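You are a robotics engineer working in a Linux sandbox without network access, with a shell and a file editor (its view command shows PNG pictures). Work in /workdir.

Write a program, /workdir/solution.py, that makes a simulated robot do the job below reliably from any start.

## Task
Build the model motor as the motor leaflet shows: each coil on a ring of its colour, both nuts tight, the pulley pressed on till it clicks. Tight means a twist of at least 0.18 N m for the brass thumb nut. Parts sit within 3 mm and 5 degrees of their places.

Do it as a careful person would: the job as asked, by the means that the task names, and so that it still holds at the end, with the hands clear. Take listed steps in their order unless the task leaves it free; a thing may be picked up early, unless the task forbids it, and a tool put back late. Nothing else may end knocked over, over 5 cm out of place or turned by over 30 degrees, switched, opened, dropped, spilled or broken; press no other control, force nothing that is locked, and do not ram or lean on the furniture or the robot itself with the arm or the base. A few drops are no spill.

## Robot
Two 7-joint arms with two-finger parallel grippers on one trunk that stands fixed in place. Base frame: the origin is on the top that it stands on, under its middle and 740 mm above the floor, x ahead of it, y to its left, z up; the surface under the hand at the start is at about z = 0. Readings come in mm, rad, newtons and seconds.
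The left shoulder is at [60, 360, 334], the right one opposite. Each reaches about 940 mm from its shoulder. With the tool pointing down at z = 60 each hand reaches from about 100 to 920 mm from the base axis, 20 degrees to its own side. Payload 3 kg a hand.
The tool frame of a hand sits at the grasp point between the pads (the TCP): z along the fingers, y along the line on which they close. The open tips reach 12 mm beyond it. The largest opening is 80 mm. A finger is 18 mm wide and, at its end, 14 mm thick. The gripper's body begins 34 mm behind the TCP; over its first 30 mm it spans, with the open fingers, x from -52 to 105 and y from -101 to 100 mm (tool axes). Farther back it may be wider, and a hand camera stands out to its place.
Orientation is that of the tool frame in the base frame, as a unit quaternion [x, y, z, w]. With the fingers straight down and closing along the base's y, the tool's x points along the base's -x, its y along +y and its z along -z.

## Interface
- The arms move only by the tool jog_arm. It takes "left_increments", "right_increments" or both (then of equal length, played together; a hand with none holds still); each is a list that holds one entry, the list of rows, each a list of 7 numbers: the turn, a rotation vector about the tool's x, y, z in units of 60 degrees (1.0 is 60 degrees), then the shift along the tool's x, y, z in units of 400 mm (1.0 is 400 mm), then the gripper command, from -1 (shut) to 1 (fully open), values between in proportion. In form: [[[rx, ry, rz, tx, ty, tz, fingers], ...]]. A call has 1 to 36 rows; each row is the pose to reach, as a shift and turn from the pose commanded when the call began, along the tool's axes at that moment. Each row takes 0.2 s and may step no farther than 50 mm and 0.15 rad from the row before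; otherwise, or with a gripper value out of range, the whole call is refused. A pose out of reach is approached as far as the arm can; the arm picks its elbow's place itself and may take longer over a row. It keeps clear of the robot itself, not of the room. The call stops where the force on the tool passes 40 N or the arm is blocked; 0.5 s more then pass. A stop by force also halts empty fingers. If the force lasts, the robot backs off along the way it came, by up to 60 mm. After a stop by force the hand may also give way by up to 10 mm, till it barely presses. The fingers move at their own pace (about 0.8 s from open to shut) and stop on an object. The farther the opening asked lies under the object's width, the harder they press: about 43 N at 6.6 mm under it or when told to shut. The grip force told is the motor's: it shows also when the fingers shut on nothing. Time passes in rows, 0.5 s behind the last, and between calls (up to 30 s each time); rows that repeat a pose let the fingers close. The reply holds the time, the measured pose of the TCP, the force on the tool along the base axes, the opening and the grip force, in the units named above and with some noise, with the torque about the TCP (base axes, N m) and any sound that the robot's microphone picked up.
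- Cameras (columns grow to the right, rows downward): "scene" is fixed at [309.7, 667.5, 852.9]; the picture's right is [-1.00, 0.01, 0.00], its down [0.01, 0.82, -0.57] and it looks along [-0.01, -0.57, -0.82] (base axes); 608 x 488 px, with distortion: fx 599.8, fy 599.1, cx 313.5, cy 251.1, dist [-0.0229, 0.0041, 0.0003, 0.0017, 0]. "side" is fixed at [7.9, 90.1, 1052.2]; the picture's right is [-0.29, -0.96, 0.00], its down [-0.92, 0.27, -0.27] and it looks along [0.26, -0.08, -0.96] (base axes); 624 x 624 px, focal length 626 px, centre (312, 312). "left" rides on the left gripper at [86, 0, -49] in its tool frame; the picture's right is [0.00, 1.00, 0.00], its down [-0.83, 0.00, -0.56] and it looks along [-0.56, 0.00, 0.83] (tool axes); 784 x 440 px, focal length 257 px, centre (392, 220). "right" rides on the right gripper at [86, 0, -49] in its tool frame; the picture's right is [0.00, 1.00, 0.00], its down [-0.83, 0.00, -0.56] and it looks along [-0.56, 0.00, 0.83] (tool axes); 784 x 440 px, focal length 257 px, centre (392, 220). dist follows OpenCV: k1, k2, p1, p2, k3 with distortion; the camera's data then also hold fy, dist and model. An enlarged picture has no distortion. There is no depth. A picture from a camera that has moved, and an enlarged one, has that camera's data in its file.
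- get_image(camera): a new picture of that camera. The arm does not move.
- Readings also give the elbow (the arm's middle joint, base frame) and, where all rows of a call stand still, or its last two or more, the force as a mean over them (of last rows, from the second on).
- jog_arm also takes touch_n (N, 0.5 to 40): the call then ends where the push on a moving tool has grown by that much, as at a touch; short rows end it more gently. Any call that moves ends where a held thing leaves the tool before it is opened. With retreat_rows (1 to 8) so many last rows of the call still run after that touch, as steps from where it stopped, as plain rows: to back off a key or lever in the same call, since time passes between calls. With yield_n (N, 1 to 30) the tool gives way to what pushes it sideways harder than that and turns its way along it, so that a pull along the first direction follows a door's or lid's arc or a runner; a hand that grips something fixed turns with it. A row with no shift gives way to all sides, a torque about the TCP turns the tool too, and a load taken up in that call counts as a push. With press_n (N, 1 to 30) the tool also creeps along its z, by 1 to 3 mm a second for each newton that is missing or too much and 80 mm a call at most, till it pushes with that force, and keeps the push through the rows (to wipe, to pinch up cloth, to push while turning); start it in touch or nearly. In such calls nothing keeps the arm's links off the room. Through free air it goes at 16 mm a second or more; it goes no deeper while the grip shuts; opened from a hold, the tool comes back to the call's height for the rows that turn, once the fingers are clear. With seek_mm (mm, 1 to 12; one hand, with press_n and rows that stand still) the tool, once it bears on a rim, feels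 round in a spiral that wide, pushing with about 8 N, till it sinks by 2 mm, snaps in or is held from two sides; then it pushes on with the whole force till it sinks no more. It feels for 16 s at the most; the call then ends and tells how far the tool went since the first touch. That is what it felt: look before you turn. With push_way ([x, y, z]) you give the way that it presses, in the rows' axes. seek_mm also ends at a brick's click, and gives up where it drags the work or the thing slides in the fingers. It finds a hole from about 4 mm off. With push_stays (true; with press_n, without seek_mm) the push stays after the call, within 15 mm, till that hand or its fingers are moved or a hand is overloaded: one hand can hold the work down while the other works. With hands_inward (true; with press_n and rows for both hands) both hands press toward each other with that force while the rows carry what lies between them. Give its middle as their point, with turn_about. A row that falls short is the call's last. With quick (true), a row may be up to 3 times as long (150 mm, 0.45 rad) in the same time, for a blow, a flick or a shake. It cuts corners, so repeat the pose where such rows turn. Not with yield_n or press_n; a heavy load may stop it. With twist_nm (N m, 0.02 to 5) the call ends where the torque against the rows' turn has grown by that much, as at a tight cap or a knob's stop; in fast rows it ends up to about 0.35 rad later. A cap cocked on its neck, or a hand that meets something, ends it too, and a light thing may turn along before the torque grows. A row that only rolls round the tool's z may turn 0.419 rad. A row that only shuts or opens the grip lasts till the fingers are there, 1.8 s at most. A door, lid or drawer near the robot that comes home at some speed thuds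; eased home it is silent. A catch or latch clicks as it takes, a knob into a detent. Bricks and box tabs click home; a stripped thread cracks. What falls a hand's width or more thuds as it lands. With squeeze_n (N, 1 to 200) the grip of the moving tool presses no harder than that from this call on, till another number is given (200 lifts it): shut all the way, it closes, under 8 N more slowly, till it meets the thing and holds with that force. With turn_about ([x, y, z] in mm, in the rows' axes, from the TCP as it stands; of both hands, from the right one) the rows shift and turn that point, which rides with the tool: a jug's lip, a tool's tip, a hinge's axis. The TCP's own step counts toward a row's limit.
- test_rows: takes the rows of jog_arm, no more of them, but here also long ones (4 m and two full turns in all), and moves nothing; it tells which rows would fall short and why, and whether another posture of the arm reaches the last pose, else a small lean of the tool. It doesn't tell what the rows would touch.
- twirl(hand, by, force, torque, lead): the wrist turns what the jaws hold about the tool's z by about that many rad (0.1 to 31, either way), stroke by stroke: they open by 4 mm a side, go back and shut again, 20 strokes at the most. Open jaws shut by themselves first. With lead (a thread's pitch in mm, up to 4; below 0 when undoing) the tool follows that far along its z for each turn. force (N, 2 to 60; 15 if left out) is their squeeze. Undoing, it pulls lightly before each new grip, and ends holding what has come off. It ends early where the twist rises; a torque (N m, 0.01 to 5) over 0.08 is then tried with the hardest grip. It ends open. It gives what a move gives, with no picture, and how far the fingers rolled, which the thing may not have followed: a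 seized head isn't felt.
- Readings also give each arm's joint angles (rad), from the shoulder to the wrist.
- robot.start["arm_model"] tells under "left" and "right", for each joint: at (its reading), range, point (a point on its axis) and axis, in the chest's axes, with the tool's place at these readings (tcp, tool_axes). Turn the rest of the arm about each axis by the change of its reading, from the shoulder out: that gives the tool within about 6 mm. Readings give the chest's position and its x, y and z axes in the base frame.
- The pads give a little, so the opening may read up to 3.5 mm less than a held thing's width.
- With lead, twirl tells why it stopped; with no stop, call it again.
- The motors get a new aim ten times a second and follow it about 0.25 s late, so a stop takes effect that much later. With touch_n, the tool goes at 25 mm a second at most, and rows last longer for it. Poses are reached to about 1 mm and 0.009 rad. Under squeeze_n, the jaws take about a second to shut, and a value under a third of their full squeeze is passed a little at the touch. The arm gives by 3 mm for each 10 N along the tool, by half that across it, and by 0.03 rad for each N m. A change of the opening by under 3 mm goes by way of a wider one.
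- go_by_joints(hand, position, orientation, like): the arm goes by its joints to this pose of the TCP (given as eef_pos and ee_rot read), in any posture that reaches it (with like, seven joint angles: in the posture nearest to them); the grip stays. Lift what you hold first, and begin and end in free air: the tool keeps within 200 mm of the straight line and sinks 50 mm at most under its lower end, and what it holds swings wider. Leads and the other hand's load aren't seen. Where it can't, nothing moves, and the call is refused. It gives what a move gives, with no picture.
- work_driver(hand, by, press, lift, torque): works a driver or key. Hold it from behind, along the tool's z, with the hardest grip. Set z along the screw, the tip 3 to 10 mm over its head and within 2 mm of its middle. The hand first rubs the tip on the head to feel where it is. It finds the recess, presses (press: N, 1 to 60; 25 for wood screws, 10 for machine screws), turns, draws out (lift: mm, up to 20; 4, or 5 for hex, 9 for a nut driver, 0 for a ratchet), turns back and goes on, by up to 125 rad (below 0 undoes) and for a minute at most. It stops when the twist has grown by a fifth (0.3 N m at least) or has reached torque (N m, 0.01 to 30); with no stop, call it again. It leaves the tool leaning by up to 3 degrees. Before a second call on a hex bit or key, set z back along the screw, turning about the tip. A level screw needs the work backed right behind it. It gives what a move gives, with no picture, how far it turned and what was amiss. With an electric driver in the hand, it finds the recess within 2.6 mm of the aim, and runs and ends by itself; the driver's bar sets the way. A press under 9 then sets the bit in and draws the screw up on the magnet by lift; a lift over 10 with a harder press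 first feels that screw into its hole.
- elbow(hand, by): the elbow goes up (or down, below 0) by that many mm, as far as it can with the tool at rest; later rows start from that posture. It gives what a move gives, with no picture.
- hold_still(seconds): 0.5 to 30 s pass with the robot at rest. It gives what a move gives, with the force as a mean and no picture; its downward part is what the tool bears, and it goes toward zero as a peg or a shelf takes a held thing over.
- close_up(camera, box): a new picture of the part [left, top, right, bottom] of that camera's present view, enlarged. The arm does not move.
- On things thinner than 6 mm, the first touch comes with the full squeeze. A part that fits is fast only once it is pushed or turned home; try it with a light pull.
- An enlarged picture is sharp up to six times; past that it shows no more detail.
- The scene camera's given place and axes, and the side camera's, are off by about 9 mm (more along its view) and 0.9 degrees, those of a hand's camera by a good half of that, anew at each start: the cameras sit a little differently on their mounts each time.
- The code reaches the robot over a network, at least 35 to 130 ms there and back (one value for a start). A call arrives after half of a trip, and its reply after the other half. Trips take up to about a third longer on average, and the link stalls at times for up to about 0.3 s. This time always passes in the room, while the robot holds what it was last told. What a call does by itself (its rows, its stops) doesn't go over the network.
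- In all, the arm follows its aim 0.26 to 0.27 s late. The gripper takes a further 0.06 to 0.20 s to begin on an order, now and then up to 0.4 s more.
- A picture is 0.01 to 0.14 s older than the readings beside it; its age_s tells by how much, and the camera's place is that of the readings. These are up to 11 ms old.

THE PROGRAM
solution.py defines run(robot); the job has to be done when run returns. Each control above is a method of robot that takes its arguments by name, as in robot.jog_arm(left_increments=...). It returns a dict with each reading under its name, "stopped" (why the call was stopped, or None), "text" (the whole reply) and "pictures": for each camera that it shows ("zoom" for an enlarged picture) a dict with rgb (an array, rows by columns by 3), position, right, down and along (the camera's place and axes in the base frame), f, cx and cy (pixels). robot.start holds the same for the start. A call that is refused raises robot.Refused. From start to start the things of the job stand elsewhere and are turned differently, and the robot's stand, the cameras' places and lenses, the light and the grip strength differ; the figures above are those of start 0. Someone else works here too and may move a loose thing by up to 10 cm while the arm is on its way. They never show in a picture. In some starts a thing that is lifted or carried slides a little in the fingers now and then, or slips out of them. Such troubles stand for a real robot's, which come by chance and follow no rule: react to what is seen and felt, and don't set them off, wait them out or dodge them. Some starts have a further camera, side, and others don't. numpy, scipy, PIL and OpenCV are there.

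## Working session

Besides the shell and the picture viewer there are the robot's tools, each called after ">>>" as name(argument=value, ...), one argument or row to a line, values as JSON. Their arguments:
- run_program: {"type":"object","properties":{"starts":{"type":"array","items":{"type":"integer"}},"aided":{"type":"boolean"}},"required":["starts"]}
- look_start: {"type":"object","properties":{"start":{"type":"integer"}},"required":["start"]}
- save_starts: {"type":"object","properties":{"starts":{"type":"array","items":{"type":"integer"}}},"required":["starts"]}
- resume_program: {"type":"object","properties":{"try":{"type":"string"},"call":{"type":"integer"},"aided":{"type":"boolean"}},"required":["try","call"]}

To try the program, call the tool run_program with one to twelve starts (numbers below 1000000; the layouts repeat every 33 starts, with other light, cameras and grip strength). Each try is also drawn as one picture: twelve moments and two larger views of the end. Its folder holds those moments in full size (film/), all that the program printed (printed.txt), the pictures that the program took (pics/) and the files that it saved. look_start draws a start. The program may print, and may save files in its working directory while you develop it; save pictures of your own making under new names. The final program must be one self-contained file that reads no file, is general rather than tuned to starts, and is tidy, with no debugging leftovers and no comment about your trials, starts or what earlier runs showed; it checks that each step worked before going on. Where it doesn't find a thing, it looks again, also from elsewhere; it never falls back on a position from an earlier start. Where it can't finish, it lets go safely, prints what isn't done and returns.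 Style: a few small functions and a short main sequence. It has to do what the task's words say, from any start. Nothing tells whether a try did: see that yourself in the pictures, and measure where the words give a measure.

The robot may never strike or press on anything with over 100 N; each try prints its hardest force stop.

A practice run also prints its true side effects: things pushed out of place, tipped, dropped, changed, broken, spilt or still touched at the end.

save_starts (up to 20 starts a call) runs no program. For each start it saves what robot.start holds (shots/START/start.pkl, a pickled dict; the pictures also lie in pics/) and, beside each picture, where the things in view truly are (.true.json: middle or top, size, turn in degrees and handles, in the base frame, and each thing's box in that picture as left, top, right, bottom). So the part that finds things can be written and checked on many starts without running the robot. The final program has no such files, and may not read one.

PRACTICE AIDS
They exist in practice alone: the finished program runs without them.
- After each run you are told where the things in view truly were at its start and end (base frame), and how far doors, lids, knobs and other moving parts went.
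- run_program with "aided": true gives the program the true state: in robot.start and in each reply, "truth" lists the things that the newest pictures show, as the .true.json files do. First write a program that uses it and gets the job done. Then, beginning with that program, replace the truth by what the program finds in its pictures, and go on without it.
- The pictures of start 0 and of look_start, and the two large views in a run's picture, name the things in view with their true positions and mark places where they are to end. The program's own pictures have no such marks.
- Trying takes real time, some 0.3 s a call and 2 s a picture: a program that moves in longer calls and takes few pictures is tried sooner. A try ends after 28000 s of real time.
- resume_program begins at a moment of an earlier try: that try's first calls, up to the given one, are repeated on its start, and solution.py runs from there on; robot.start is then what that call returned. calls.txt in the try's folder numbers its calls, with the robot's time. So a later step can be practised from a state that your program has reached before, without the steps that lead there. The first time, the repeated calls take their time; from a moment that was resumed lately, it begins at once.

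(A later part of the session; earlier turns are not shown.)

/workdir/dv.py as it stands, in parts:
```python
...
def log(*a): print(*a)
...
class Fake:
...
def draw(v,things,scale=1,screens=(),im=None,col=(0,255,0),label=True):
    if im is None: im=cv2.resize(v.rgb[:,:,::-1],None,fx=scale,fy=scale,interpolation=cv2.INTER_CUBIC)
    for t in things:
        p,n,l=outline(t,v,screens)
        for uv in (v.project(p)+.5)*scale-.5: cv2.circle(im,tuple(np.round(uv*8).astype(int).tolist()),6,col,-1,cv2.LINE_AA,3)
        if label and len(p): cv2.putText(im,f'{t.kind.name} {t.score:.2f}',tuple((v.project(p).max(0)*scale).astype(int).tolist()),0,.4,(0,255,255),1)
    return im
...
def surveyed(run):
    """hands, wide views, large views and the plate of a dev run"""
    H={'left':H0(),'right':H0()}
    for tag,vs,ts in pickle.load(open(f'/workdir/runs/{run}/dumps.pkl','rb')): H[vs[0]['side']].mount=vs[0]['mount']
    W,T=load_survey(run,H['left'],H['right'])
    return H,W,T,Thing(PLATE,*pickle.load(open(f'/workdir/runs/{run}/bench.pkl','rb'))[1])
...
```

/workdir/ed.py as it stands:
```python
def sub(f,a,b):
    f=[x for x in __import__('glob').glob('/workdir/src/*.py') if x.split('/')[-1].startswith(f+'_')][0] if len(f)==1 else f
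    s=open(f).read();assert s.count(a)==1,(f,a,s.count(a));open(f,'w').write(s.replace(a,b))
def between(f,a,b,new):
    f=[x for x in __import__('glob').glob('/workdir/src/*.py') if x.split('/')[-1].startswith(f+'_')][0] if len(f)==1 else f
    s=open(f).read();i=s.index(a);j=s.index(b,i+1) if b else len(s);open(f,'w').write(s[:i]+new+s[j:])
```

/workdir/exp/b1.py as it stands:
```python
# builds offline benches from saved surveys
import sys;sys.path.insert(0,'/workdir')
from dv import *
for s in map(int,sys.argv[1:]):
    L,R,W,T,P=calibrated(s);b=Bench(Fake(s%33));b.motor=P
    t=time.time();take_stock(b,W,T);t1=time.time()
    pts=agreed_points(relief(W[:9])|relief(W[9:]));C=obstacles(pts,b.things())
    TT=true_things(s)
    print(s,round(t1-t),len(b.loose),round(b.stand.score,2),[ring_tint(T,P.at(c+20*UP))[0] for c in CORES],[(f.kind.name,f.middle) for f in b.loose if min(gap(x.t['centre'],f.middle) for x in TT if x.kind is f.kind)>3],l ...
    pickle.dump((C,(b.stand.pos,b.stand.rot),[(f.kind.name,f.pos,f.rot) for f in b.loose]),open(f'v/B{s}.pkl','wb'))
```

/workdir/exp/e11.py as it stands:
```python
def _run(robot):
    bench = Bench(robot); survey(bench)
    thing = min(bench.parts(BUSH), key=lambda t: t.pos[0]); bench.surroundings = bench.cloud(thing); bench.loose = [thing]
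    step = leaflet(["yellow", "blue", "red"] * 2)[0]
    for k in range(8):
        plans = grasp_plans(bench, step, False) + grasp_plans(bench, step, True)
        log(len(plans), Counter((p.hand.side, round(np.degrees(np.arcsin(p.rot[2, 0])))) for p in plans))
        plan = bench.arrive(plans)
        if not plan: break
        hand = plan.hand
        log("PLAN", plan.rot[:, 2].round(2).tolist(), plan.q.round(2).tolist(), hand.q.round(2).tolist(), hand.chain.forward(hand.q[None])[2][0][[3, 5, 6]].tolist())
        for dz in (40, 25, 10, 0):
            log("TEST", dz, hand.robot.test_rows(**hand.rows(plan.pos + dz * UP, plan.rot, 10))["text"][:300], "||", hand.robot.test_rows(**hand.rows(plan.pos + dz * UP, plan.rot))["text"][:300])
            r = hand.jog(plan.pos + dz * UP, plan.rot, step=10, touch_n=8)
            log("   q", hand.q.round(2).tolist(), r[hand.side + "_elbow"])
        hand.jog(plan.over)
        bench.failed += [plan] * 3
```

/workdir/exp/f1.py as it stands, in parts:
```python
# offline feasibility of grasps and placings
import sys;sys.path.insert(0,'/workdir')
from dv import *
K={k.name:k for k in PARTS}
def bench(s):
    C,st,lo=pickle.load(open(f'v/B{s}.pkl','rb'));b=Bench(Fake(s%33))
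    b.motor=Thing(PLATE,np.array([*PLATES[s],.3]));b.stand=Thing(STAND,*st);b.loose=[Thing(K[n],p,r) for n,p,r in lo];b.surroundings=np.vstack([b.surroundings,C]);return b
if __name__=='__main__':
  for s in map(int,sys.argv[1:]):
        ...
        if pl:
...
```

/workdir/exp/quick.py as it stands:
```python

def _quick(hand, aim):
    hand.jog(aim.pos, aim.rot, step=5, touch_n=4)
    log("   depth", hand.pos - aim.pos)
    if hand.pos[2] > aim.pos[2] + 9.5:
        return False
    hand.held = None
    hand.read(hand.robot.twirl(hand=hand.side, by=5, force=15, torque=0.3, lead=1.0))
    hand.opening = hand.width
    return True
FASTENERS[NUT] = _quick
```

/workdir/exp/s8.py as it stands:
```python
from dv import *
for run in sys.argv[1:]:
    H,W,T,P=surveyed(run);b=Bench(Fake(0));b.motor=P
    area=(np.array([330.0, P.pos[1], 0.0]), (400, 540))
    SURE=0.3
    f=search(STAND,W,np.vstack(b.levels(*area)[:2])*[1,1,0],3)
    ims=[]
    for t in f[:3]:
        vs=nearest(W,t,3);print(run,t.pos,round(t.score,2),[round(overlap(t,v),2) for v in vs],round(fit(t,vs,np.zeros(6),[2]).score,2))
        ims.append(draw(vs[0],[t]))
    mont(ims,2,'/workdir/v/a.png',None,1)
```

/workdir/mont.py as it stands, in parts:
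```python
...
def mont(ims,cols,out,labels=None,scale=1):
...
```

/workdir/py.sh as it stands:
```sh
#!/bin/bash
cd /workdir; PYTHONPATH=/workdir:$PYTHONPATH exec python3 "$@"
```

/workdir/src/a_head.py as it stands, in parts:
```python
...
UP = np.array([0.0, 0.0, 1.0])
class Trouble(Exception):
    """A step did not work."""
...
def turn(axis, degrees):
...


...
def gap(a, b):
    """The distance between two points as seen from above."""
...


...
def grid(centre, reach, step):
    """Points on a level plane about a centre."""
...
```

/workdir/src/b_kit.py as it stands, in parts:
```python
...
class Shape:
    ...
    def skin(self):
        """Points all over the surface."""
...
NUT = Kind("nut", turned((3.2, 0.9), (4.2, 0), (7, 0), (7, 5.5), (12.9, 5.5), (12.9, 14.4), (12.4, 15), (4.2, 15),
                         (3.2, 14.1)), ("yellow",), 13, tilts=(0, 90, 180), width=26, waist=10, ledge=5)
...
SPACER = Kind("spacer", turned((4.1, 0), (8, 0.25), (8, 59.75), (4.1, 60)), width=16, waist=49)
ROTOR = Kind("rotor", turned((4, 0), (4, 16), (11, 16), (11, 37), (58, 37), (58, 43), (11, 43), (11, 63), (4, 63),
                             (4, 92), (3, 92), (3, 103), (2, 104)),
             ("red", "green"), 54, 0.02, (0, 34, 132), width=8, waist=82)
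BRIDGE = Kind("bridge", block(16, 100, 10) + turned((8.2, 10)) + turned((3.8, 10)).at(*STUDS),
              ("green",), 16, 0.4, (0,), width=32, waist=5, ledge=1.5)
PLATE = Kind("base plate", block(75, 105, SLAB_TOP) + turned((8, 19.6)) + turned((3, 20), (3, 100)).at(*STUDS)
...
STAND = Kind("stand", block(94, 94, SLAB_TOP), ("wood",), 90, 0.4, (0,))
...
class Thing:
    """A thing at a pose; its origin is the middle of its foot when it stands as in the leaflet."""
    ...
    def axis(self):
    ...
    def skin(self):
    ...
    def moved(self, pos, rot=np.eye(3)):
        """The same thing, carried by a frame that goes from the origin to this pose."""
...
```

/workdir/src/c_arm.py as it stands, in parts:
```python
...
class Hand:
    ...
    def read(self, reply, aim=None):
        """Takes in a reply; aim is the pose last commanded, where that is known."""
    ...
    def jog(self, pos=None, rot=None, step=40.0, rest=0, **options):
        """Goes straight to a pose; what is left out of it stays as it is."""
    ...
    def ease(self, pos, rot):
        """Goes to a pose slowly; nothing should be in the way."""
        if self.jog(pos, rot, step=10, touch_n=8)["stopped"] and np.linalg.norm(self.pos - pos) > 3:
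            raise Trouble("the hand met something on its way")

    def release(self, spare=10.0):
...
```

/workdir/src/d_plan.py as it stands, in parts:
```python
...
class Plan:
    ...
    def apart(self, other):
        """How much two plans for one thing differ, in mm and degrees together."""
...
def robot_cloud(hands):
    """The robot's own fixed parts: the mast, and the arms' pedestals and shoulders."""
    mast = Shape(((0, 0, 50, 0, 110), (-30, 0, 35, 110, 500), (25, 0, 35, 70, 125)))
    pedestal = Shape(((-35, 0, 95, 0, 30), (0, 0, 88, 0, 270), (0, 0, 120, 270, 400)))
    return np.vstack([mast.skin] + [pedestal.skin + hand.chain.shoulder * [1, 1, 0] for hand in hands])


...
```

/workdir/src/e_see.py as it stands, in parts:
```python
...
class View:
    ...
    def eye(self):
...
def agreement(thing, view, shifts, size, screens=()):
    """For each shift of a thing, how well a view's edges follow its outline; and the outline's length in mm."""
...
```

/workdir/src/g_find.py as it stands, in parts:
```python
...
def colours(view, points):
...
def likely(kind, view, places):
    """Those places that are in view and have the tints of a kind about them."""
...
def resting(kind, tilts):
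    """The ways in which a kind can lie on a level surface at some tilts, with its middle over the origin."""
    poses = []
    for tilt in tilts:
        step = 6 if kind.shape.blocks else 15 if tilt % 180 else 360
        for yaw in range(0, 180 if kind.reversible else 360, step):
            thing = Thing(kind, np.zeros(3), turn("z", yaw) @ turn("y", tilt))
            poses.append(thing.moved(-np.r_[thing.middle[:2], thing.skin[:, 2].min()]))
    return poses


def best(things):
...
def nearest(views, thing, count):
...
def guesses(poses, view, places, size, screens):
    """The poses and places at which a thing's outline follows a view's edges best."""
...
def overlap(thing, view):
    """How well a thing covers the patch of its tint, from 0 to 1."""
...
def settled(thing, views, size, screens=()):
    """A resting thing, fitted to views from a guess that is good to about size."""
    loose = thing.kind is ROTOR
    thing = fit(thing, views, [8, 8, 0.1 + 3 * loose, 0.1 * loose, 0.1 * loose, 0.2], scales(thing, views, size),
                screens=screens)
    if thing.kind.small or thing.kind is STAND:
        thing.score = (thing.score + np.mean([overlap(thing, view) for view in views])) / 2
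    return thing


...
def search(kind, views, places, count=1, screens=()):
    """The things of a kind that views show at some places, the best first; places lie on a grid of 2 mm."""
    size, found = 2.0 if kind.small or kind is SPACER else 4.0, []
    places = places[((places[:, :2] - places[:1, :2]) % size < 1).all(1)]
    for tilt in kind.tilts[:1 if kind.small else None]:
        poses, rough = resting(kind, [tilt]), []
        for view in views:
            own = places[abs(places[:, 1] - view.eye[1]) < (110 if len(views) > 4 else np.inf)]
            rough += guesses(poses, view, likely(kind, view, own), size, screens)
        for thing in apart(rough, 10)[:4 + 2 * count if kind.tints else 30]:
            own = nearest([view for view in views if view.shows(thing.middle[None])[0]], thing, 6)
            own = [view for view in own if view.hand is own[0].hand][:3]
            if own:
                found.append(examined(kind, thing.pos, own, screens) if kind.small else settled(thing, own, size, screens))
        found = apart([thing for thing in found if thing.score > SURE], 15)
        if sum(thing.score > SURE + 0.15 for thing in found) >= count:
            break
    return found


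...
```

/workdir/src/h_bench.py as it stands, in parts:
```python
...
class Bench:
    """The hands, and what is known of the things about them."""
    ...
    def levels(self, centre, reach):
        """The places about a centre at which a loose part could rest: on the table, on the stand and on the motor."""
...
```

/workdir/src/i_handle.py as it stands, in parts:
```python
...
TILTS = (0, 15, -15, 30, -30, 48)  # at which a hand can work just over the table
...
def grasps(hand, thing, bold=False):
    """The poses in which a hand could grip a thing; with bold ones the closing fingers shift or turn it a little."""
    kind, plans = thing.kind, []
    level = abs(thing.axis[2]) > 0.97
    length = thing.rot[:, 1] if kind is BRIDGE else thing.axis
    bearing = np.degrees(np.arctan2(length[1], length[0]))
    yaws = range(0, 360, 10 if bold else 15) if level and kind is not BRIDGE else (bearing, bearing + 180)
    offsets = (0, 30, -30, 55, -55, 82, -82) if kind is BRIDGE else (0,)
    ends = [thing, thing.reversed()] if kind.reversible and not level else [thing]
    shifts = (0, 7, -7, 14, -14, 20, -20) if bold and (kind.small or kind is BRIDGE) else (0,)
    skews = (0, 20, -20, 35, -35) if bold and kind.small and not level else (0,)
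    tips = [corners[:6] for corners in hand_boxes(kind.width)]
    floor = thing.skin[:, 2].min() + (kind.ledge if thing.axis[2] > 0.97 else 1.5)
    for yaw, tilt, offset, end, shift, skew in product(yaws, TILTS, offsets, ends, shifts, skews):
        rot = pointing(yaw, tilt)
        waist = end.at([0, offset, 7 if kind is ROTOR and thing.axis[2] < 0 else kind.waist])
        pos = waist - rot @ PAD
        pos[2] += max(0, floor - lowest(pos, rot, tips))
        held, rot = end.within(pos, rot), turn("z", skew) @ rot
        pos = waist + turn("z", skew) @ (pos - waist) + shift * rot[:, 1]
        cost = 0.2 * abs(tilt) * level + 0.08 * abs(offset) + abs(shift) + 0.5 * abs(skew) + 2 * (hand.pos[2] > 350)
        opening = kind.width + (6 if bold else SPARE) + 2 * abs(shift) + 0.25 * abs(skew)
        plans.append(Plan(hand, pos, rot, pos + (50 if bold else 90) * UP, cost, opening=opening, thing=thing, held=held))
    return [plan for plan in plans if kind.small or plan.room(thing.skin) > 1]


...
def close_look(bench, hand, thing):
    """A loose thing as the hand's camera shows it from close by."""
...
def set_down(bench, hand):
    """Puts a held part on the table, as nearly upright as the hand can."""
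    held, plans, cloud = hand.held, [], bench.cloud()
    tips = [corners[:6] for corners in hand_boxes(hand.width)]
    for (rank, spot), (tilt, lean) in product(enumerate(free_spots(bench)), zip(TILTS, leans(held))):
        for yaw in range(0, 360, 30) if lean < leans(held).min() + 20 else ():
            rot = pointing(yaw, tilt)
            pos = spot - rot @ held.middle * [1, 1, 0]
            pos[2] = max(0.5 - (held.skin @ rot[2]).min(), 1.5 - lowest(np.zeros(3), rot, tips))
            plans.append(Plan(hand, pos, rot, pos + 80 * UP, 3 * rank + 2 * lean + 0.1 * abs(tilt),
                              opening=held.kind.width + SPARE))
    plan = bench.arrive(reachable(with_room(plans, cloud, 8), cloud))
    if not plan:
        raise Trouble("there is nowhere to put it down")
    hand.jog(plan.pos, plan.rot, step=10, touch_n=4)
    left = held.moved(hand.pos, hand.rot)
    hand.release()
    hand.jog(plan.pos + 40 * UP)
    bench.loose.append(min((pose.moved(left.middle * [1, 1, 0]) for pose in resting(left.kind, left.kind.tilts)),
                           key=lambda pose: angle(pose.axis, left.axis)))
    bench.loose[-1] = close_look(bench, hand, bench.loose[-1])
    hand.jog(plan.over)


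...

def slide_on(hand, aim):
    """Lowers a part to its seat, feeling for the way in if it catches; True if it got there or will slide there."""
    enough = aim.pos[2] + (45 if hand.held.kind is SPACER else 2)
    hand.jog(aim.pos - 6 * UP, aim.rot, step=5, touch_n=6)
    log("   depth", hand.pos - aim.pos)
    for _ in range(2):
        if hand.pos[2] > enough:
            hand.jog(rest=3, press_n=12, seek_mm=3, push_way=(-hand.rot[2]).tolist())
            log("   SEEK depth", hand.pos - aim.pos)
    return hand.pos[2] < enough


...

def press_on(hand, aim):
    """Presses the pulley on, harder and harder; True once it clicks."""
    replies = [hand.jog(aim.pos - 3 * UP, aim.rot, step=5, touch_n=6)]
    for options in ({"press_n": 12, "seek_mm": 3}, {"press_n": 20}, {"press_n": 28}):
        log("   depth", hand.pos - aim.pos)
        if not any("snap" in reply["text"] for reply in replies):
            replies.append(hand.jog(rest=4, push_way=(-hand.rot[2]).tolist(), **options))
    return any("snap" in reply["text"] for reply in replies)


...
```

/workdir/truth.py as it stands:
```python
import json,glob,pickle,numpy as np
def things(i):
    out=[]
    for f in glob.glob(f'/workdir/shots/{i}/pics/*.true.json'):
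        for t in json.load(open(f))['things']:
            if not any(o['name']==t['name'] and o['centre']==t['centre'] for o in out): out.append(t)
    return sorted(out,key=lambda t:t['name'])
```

View /workdir/v/a.png

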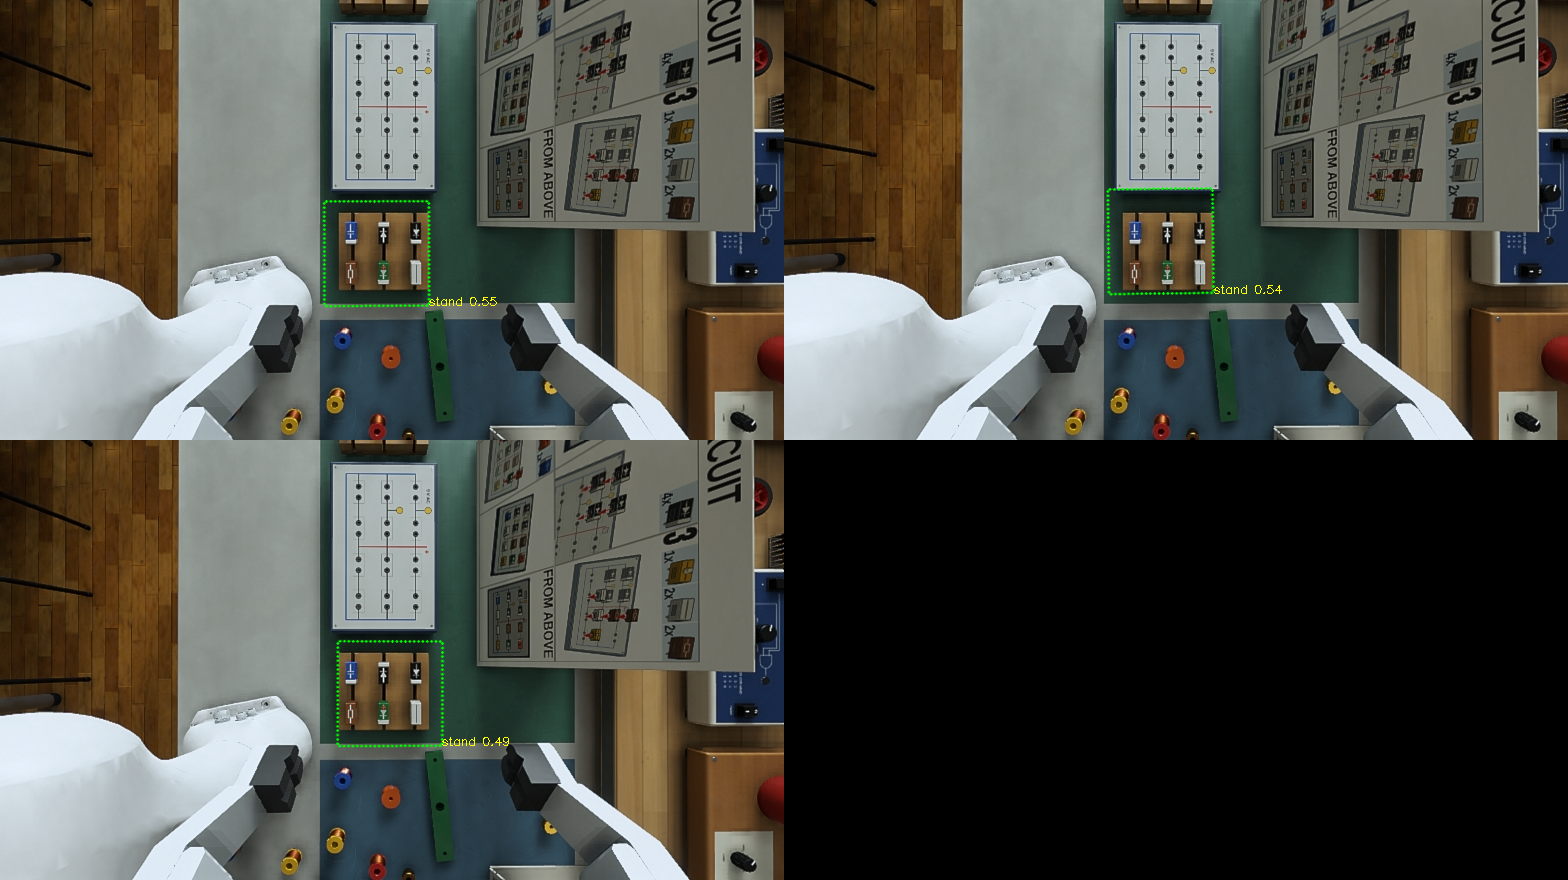

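```bash
cd /workdir && cat > exp/s9.py <<'E'
from dv import *
from truth import things
ims=[]
for run in sys.argv[1:]:
    H,W,T,P=surveyed(run);s=int(run.split('start')[1])
    sp=[t for t in things(s%33) if t['name']=='spacer tube'];c=np.mean([t['centre'] for t in sp],0)*[1,1,0]
    t=Thing(STAND,c,turn('z',sp[0]['yaw']));vs=nearest(W,t,3)
    t=best(settled(t.moved(d),vs,4.) for d in grid(np.zeros(3),30,15))
    hsv=colours(vs[0],grid(t.pos+20*UP,60,4))
    print(run,t.pos,round(t.score,2),[round(float(overlap(t,v)),2) for v in vs],np.percentile(hsv,[10,50,90],axis=0).T.round(2).tolist(),vs[0].hand.white)
    ims.append(draw(vs[0],[t]))
mont(ims,2,'/workdir/v/a.png',None,.8)
E
./py.sh exp/s9.py 025_start161 025_start133 025_start138 025_start140 025_start163 022_start100 022_start102 022_start104 2>&1 | cut -c1-260
```

```text
025_start161 [ 298.35 -269.67   -0.02] 0.9 [0.97, 0.98, 0.97] [[30.73, 31.57, 32.47], [0.57, 0.58, 0.59], [0.49, 0.54, 0.56]] [1.05 1.02 0.93]
025_start133 [ 348.67 -257.08   -0.01] 0.7 [0.58, 0.6, 0.59] [[29.99, 33.75, 238.45], [0.08, 0.51, 0.58], [0.13, 0.51, 0.72]] [1.01 1.01 0.98]
025_start138 [ 349.63 -222.38   -0.03] 0.83 [0.95, 0.96, 0.93] [[31.78, 32.44, 33.04], [0.54, 0.56, 0.58], [0.61, 0.65, 0.67]] [1.04 1.01 0.96]
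025_start140 [ 286.9  -256.47    0.  ] 0.7 [0.59, 0.58, 0.56] [[29.05, 32.1, 235.71], [0.09, 0.53, 0.58], [0.12, 0.37, 0.54]] [0.99 1.01 1.  ]
025_start163 [ 322.28 -213.97   -0.02] 0.81 [0.93, 0.92, 0.91] [[31.08, 32.58, 33.15], [0.53, 0.55, 0.56], [0.54, 0.71, 0.73]] [0.98 1.   1.02]
Traceback (most recent call last):
  File "/workdir/exp/s9.py", line 5, in <module>
    H,W,T,P=surveyed(run);s=int(run.split('start')[1])
            ~~~~~~~~^^^^^
  File "/workdir/dv.py", line 93, in surveyed
    return H,W,T,Thing(PLATE,*pickle.load(open(f'/workdir/runs/{run}/bench.pkl','rb'))[1])
                                          ~~~~^^^^^^^^^^^^^^^^^^^^^^^^^^^^^^^^^^^^^^^
FileNotFoundError: [Errno 2] No such file or directory: '/workdir/runs/022_start100/bench.pkl'
```

View /workdir/v/a.png

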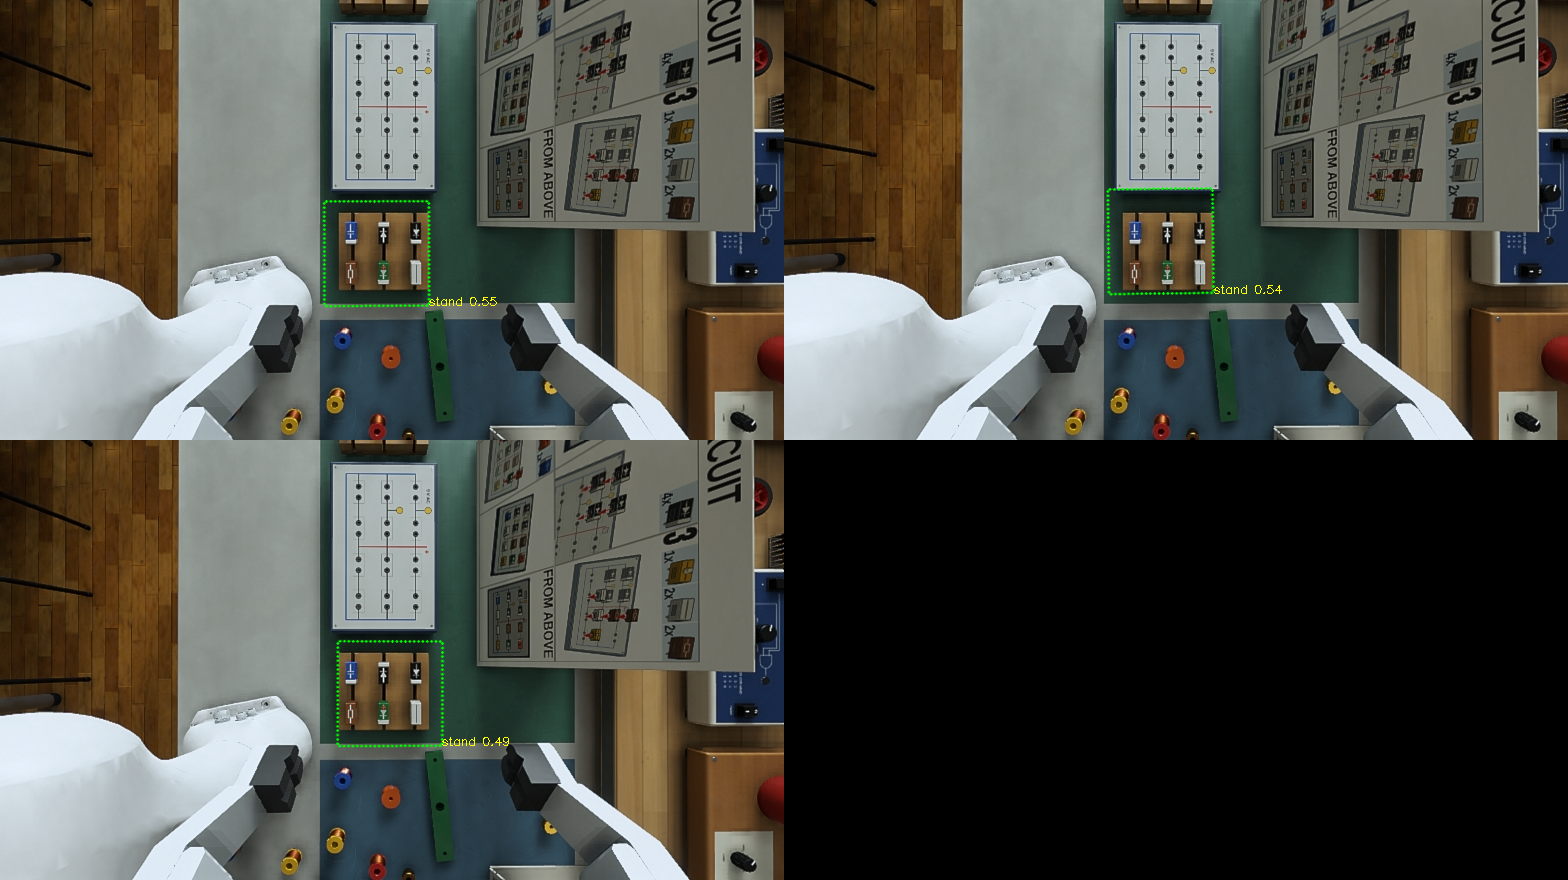

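```bash
cd /workdir && python3 - <<'E'
from ed import *
sub('g','''        for thing in apart(rough, 10)[:4 + 2 * count if kind.tints else 30]:''','''        for thing in apart(rough, max(10, kind.reach / 2))[:6 + 2 * count if kind.tints else 30]:''')
sub('g','turn("z", yaw) @ turn("y", tilt))','turn("z", yaw) @ turn("x", tilt))')
sub('g','''    loose = thing.kind is ROTOR
''','''    loose = thing.kind is ROTOR or thing.kind is BRIDGE and thing.axis[2] < 0.999
''')
sub('b','''("green",), 16, 0.4, (0,), width=32''','''("green",), 16, 0.4, (0, 6, -6, 14, -14), width=32''')
sub('d','(0, 0, 88, 0, 270)','(0, 0, 94, 0, 270)')
sub('c','''        if self.jog(pos, rot, step=10, touch_n=8)["stopped"] and np.linalg.norm(self.pos - pos) > 3:
            raise Trouble("the hand met something on its way")''','''        self.jog(pos, rot, step=10, touch_n=8)
        if np.linalg.norm(self.pos - pos) > 3.5:
            raise Trouble("the hand did not get all the way")''')
sub('i','''    offsets = (0, 30, -30, 55, -55, 82, -82) if kind is BRIDGE else (0,)''','''    offsets = (0, 25, -25, 45, -45) if kind is BRIDGE else (0,)''')
sub('i','product(yaws, TILTS, offsets, ends, shifts, skews)','product(yaws, TILTS + (58,) * bold, offsets, ends, shifts, skews)')
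sub('i','0.08 * abs(offset)','0.2 * abs(offset)')
between('i','''    bench.loose.append(min((pose.moved(left.middle''','''    hand.jog(plan.over)


# ----''','''    poses = [pose.moved(left.middle * [1, 1, 0]) for pose in resting(left.kind, left.kind.tilts)]
    bench.loose.append(min(poses, key=lambda pose: cdist(pose.skin[::3], left.skin).min(1).mean()))
    bench.loose[-1] = close_look(bench, hand, bench.loose[-1])
''')
between('i','def slide_on','def press_on','''def lower(hand, aim, enough):
    """Lowers a part, feeling for the way in if it catches; True if it gets to within enough of its seat."""
    hand.jog(aim.pos - 6 * UP, aim.rot, step=5, touch_n=5)
    log("   depth", hand.pos - aim.pos)
    for _ in range(2):
        if hand.pos[2] > aim.pos[2] + enough:
            hand.jog(rest=3, press_n=12, seek_mm=3, push_way=(-hand.rot[2]).tolist())
            log("   SEEK depth", hand.pos - aim.pos)
    return hand.pos[2] < aim.pos[2] + enough


def slide_on(hand, aim):
    """True if a part got to its seat; a spacer slides the rest of the way by itself."""
    return lower(hand, aim, 45 if hand.held.kind is SPACER else 2)


def screw_on(hand, aim):
    """Runs a nut down its stud and tightens it; True once it is tight on its seat."""
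    if not lower(hand, aim, 8.3):
        return False
    hand.held = None
    for _ in range(6):
        reply = hand.read(hand.robot.twirl(hand=hand.side, by=31, force=15, torque=0.3, lead=1.0))
        hand.opening = hand.width
        log("   depth", hand.pos - aim.pos)
        if hand.width < NUT.width:
            break
        if "rose to the torque" in reply["text"] and hand.pos[2] < aim.pos[2] + 3:
            return True
    raise Trouble("it does not get tight on its seat")


''')
s=open('exp/quick.py').read()
s=s.replace('''    hand.jog(aim.pos, aim.rot, step=5, touch_n=4)
    log("   depth", hand.pos - aim.pos)
    if hand.pos[2] > aim.pos[2] + 9.5:
''','''    if not lower(hand, aim, 8.3):
''').replace('''    return True''','''    log("   depth", hand.pos - aim.pos)
    if hand.width < NUT.width: raise Trouble("it does not get tight on its seat")
    return True''')
open('exp/quick.py','w').write(s)
E
cat exp/n1.py; ./py.sh exp/s8.py 025_start161 | cut -c1-100
```

```text
import sys;sys.path.insert(0,'/workdir');sys.path.insert(0,'/workdir/exp')
from f1 import *
for s in map(int,sys.argv[1:]):
    b=bench(s)
    for step in leaflet(['yellow','blue','red']*2):
        if step.kind is BRIDGE: break
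        b.loose.remove(b.parts(step.kind)[0]);b.add(step.kind,step.seat)
    th=b.parts(BRIDGE)[0];t=time.time();P=list(pushes(b,th));n=len(P);P=reachable(with_room(P,b.cloud()),b.cloud())
    print(s,th.middle,th.rot[:,1],n,round(time.time()-t),[(p.hand.side,p.pos,p.stroke,round(p.cost)) for p in P[:4]])
025_start161 [ 288.27 -232.38   -0.01] 0.61 [np.float64(0.82), np.float64(0.82), np.float64(0.82)] 0
025_start161 [ 349.19 -255.92   -0.  ] 0.54 [np.float64(0.73), np.float64(0.73), np.float64(0.73)] 0
025_start161 [250.84 483.32   0.01] 0.54 [np.float64(0.52), np.float64(0.51), np.float64(0.52)] 0.57
```

```bash
cd /workdir && cat > exp/s10.py <<'E'
from dv import *
H,W,T,P=surveyed('025_start161');b=Bench(Fake(0));b.motor=P
t=Thing(STAND,np.array([298.35,-269.67,0]),turn('z',-75))
vs=nearest(W,t,3);t=settled(t,vs,4.);print(t.pos,np.degrees(np.arctan2(t.rot[1,0],t.rot[0,0])),t.score)
pl=grid(t.pos*[1,1,0],60,4)
for v in vs:
    print(v.eye,len(pl),len(likely(STAND,v,pl)),[(np.round(g.pos[:2]),round(np.degrees(np.arctan2(g.rot[1,0],g.rot[0,0]))),round(float(g.score),2)) for g in apart(guesses(resting(STAND,[0]),v,likely(STAND,v,pl),4.,()),10)[:3]],[agreement(t,v,np.zeros((1,3)),s)[0] for s in (2,4,6,8)])
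cv2.imwrite('v/a.png',draw(vs[0],[t],2)[100:800,300:1300])
E
./py.sh exp/s10.py
```

```text
[ 298.34 -269.67   -0.02] -74.8269672757603 0.8979154211716311
[ 255.83 -227.39  483.48] 961 961 [(array([ 298., -274.]), 108, 0.82), (array([ 278., -278.]), 102, 0.5), (array([ 306., -306.]), 18, 0.47)] [array([0.82]), array([0.86]), array([0.86]), array([0.84])]
[ 336.53 -326.46  483.74] 961 961 [(array([ 298., -274.]), 18, 0.79), (array([ 278., -278.]), 12, 0.48), (array([ 286., -230.]), 12, 0.47)] [array([0.8]), array([0.85]), array([0.86]), array([0.85])]
[ 375.94 -126.57  483.63] 961 961 [(array([ 302., -274.]), 108, 0.79), (array([ 282., -274.]), 102, 0.56), (array([ 290., -242.]), 108, 0.46)] [array([0.84]), array([0.86]), array([0.85]), array([0.84])]
```

View /workdir/v/a.png

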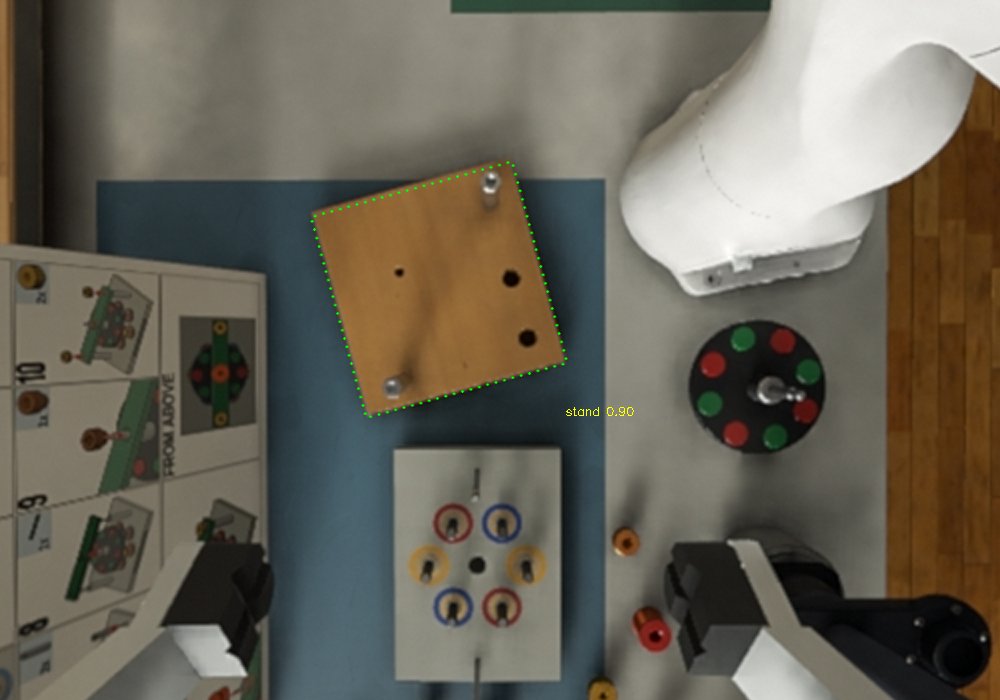

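```bash
cd /workdir && cat > exp/s10.py <<'E'
from dv import *
H,W,T,P=surveyed('025_start161');b=Bench(Fake(0));b.motor=P
area=(np.array([330.0, P.pos[1], 0.0]), (400, 540));places=np.vstack(b.levels(*area)[:2])*[1,1,0]
c=np.array([298,-270,0.]);print(len(places),(gap(places,c)<8).sum())
places = places[((places[:, :2] - places[:1, :2]) % 4 < 1).all(1)];print(len(places),(gap(places,c)<8).sum(),places[:3])
for v in W[9:14]:
    own=likely(STAND,v,places[abs(places[:,1]-v.eye[1])<110])
    print(v.eye,len(own),(gap(own,c)<8).sum(),[(g.pos[:2],round(float(g.score),2)) for g in apart(guesses(resting(STAND,[0]),v,own,4.,()),10)[:3]])
E
./py.sh exp/s10.py
```

```text
209066 48
38941 0 [[ -70.   -560.41    0.  ]
 [ -66.   -560.41    0.  ]
 [ -62.   -560.41    0.  ]]
[ 366.16 -827.79  483.3 ] 0 0 []
[ 285.74 -727.69  483.49] 0 0 []
[ 355.95 -627.39  483.  ] 209 0 []
[ 275.8  -527.15  483.42] 221 0 []
[ 406.03 -426.66  483.13] 140 0 []
```

```bash
cd /workdir && python3 - <<'E'
from ed import *
sub('g','places = places[((places[:, :2] - places[:1, :2]) % size < 1).all(1)]','places = places[~((places - places[:1])[:, :2].round() % size).any(1)]')
E
./py.sh exp/s8.py 025_start161 | cut -c1-60 | head -1
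(time ./py.sh exp/b1.py 34 38 40 53 55 54) > v/o1.txt 2>&1 & (./py.sh exp/b1.py 62 42 36 39 52 64) > v/o2.txt 2>&1; wait; cat v/o1.txt v/o2.txt | cut -c1-200
```

```text
025_start161 [ 298.35 -269.67   -0.02] 0.9 [np.float64(0.97)
34 17 15 0.71 ['y', 'b', 'r', 'y', 'b', 'r'] [] 13561
38 19 15 0.84 ['y', 'b', 'r', 'y', 'b', 'r'] [] 12633
40 17 15 0.7 ['y', 'b', 'r', 'y', 'b', 'r'] [] 13466
53 21 15 0.91 ['y', 'b', 'r', 'y', 'b', 'r'] [] 13481
55 21 15 0.91 ['y', 'b', 'r', 'y', 'b', 'r'] [] 12627
54 17 15 0.69 ['y', 'b', 'r', 'y', 'b', 'r'] [] 12047

real	3m43.730s
user	3m42.817s
sys	0m1.144s
62 17 15 0.92 ['y', 'b', 'r', 'y', 'b', 'r'] [] 14744
42 18 15 0.92 ['y', 'b', 'r', 'y', 'b', 'r'] [] 13406
36 20 15 0.7 ['y', 'b', 'r', 'y', 'b', 'r'] [] 13537
39 17 15 0.83 ['y', 'b', 'r', 'y', 'b', 'r'] [] 13881
52 19 15 0.92 ['y', 'b', 'r', 'y', 'b', 'r'] [] 12145
64 16 15 0.82 ['y', 'b', 'r', 'y', 'b', 'r'] [] 13398
```

```bash
cd /workdir && (./py.sh exp/f1.py 34 38 40 53 55 54) > v/o1.txt 2>&1 & (cd /workdir; ./py.sh exp/f1.py 62 42 36 39 52 64) > v/o2.txt 2>&1; wait; cd /workdir; cat v/o1.txt v/o2.txt | cut -c1-300
```

```text
34 45 bus:l0/19/99 red:r0/13/91 red:r-15/16/39 yel:r0/12/280 yel:r0/12/123 blu:r15/16/149 blu:r-15/22/36 rot:l0/5/229 spa:r0/11/365 spa:l15/13/92 bri:NONE bus:l-30/535/8 nut:l0/15/120 nut:l0/14/67 pul:r0/8/122
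38 49 bus:l0/19/168 red:r0/10/339 red:r0/11/142 yel:r15/14/159 yel:r0/15/58 blu:r15/16/112 blu:r-15/22/29 rot:l0/7/226 spa:r0/12/312 spa:l-30/20/39 bri:l0/11/40 bus:NONE nut:l0/17/194 nut:l0/39/12 pul:r0/10/30
40 43 bus:l-15/22/51 red:r0/11/191 red:r-15/16/45 yel:r0/19/74 yel:r30/22/46 blu:r15/15/423 blu:l0/16/167 rot:l0/5/166 spa:l0/10/296 spa:l-15/14/52 bri:r30/25/9 bus:r48/242/10 nut:r0/11/410 nut:r0/19/203 pul:r15/12/96
53 57 bus:l0/25/21 red:r0/10/346 red:l0/12/116 yel:r0/13/178 yel:r-15/15/69 blu:r15/16/165 blu:r-30/46/11BOLD64.0 rot:r0/7/15 spa:r0/11/413 spa:l0/10/159 bri:l0/10/48 bus:l48/244/15 nut:r0/12/186 nut:r0/23/91 pul:l15/13/25
55 39 bus:r15/49/10 red:l-15/24/341 red:r30/23/126 yel:l-15/17/263 yel:r0/227/9 blu:r30/24/236 blu:r48/231/3 rot:r48/16/53 spa:r48/21/282 spa:r30/17/138 bri:r48/35/71 bus:r30/433/1 nut:r15/208/53 nut:l-15/210/35 pul:l-15/18/50
54 42 bus:l0/17/156 red:l0/9/520 red:l0/10/249 yel:l0/13/238 yel:l0/13/119 blu:l15/15/226 blu:l-30/30/35 rot:r30/14/99 spa:r30/18/161 spa:r30/22/45 bri:l-15/27/8 bus:l-15/19/51 nut:l0/10/414 nut:l0/11/139 pul:l0/8/263
62 44 bus:r15/21/217 red:r0/11/183 red:r30/18/52 yel:r0/13/150 yel:r0/14/65 blu:r-30/22/22 blu:r15/30/8 rot:l30/25/12 spa:l0/12/279 spa:l-30/18/42 bri:r0/10/82 bus:l0/23/28 nut:r0/12/127 nut:r30/212/18 pul:r0/8/150
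42 45 bus:l-15/28/45 red:r0/10/444 red:r0/12/261 yel:r0/12/407 yel:l0/14/172 blu:l15/16/288 blu:l0/19/140 rot:l0/5/106 spa:l0/10/278 spa:l-15/17/43 bri:r0/10/89 bus:r48/26/17 nut:r0/11/103 nut:r-15/207/31 pul:r0/9/126
36 50 bus:r0/17/429 red:r-15/15/170 red:r-15/16/111 yel:r0/12/147 yel:r-15/16/35 blu:l15/15/344 blu:r15/16/186 rot:l15/9/270 spa:r0/11/410 spa:l0/11/167 bri:NONE bus:l15/19/247 nut:r0/11/206 nut:l0/36/27 pul:r-30/17/33
39 55 bus:l-15/28/5 red:r0/10/153 red:r-30/20/24 yel:r0/12/307 yel:r0/12/171 blu:r-15/16/127 blu:r-30/31/8 rot:l0/5/206 spa:r0/11/395 spa:l0/11/131 bri:r-15/55/4BOLD78.0 bus:l48/41/18BOLD30.0 nut:r0/14/66 nut:l0/14/40 pul:r0/8/203
52 66 bus:r0/17/274 red:r-15/20/142 red:l30/23/59 yel:l48/25/22 yel:l48/228/3 blu:r0/17/165 blu:l-15/26/133 rot:r15/9/263 spa:r0/10/514 spa:r0/12/273 bri:l30/31/17 bus:r30/21/197 nut:r0/14/19 nut:r-15/221/1 pul:r-30/27/12BOLD40.0
64 82 bus:l0/36/39BOLD44.0 red:r0/12/202 red:r0/12/113 yel:r0/12/252 yel:r15/15/79 blu:r15/15/332 blu:l0/16/194 rot:l0/5/256 spa:r0/11/351 spa:l15/14/88 bri:NONE bus:l-30/33/3 nut:r0/17/123 nut:l0/47/27 pul:r0/8/220
```

```bash
cd /workdir && grep -n "kind.width\|\.width" src/*.py | cut -c1-190
```

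```text
src/c_arm.py:96:        self.width = reply[f"{self.side}_width"]
src/c_arm.py:98:        if self.held and (self.width < self.held.kind.width - 5 or "left the tool" in str(reply["stopped"])):
src/c_arm.py:141:            width, self.held = self.held.kind.width, None
src/c_arm.py:158:        low, high = hand_boxes(self.width)
src/dev.py:41:    _DUMPS.append((tag, [dict(call=v.call, place=v.place, tool=v.tool, width=v.width, mount=v.hand.mount.copy(), white=v.hand.white, side=v.hand.side) for v in views], {k: plai
src/dev.py:45:    _init(self, picture, hand); self.call = picture.get("call"); self.width = hand.width
src/e_see.py:14:        self.tool, self.fingers = (hand.pos, hand.rot), [corners[:6] for corners in hand_boxes(hand.width)]
src/h_bench.py:62:            if not hand.held and abs(hand.width - plan.opening) > 1.5:
src/i_handle.py:32:    tips = [corners[:6] for corners in hand_boxes(kind.width)]
src/i_handle.py:42:        opening = kind.width + (6 if bold else SPARE) + 2 * abs(shift) + 0.25 * abs(skew)
src/i_handle.py:51:    return Plan(hand, pos, rot, pos + rise * UP, opening=held.kind.width + 5, thing=goal, held=held)
src/i_handle.py:153:    if not -4.5 < hand.width - step.kind.width < 1.5:
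src/i_handle.py:176:    tips = [corners[:6] for corners in hand_boxes(hand.width)]
src/i_handle.py:183:                              opening=held.kind.width + SPARE))
src/i_handle.py:257:        hand.opening = hand.width
src/i_handle.py:259:        if hand.width < NUT.width:
src/j_main.py:25:            hand.fingers(hand.width + SPARE)
```

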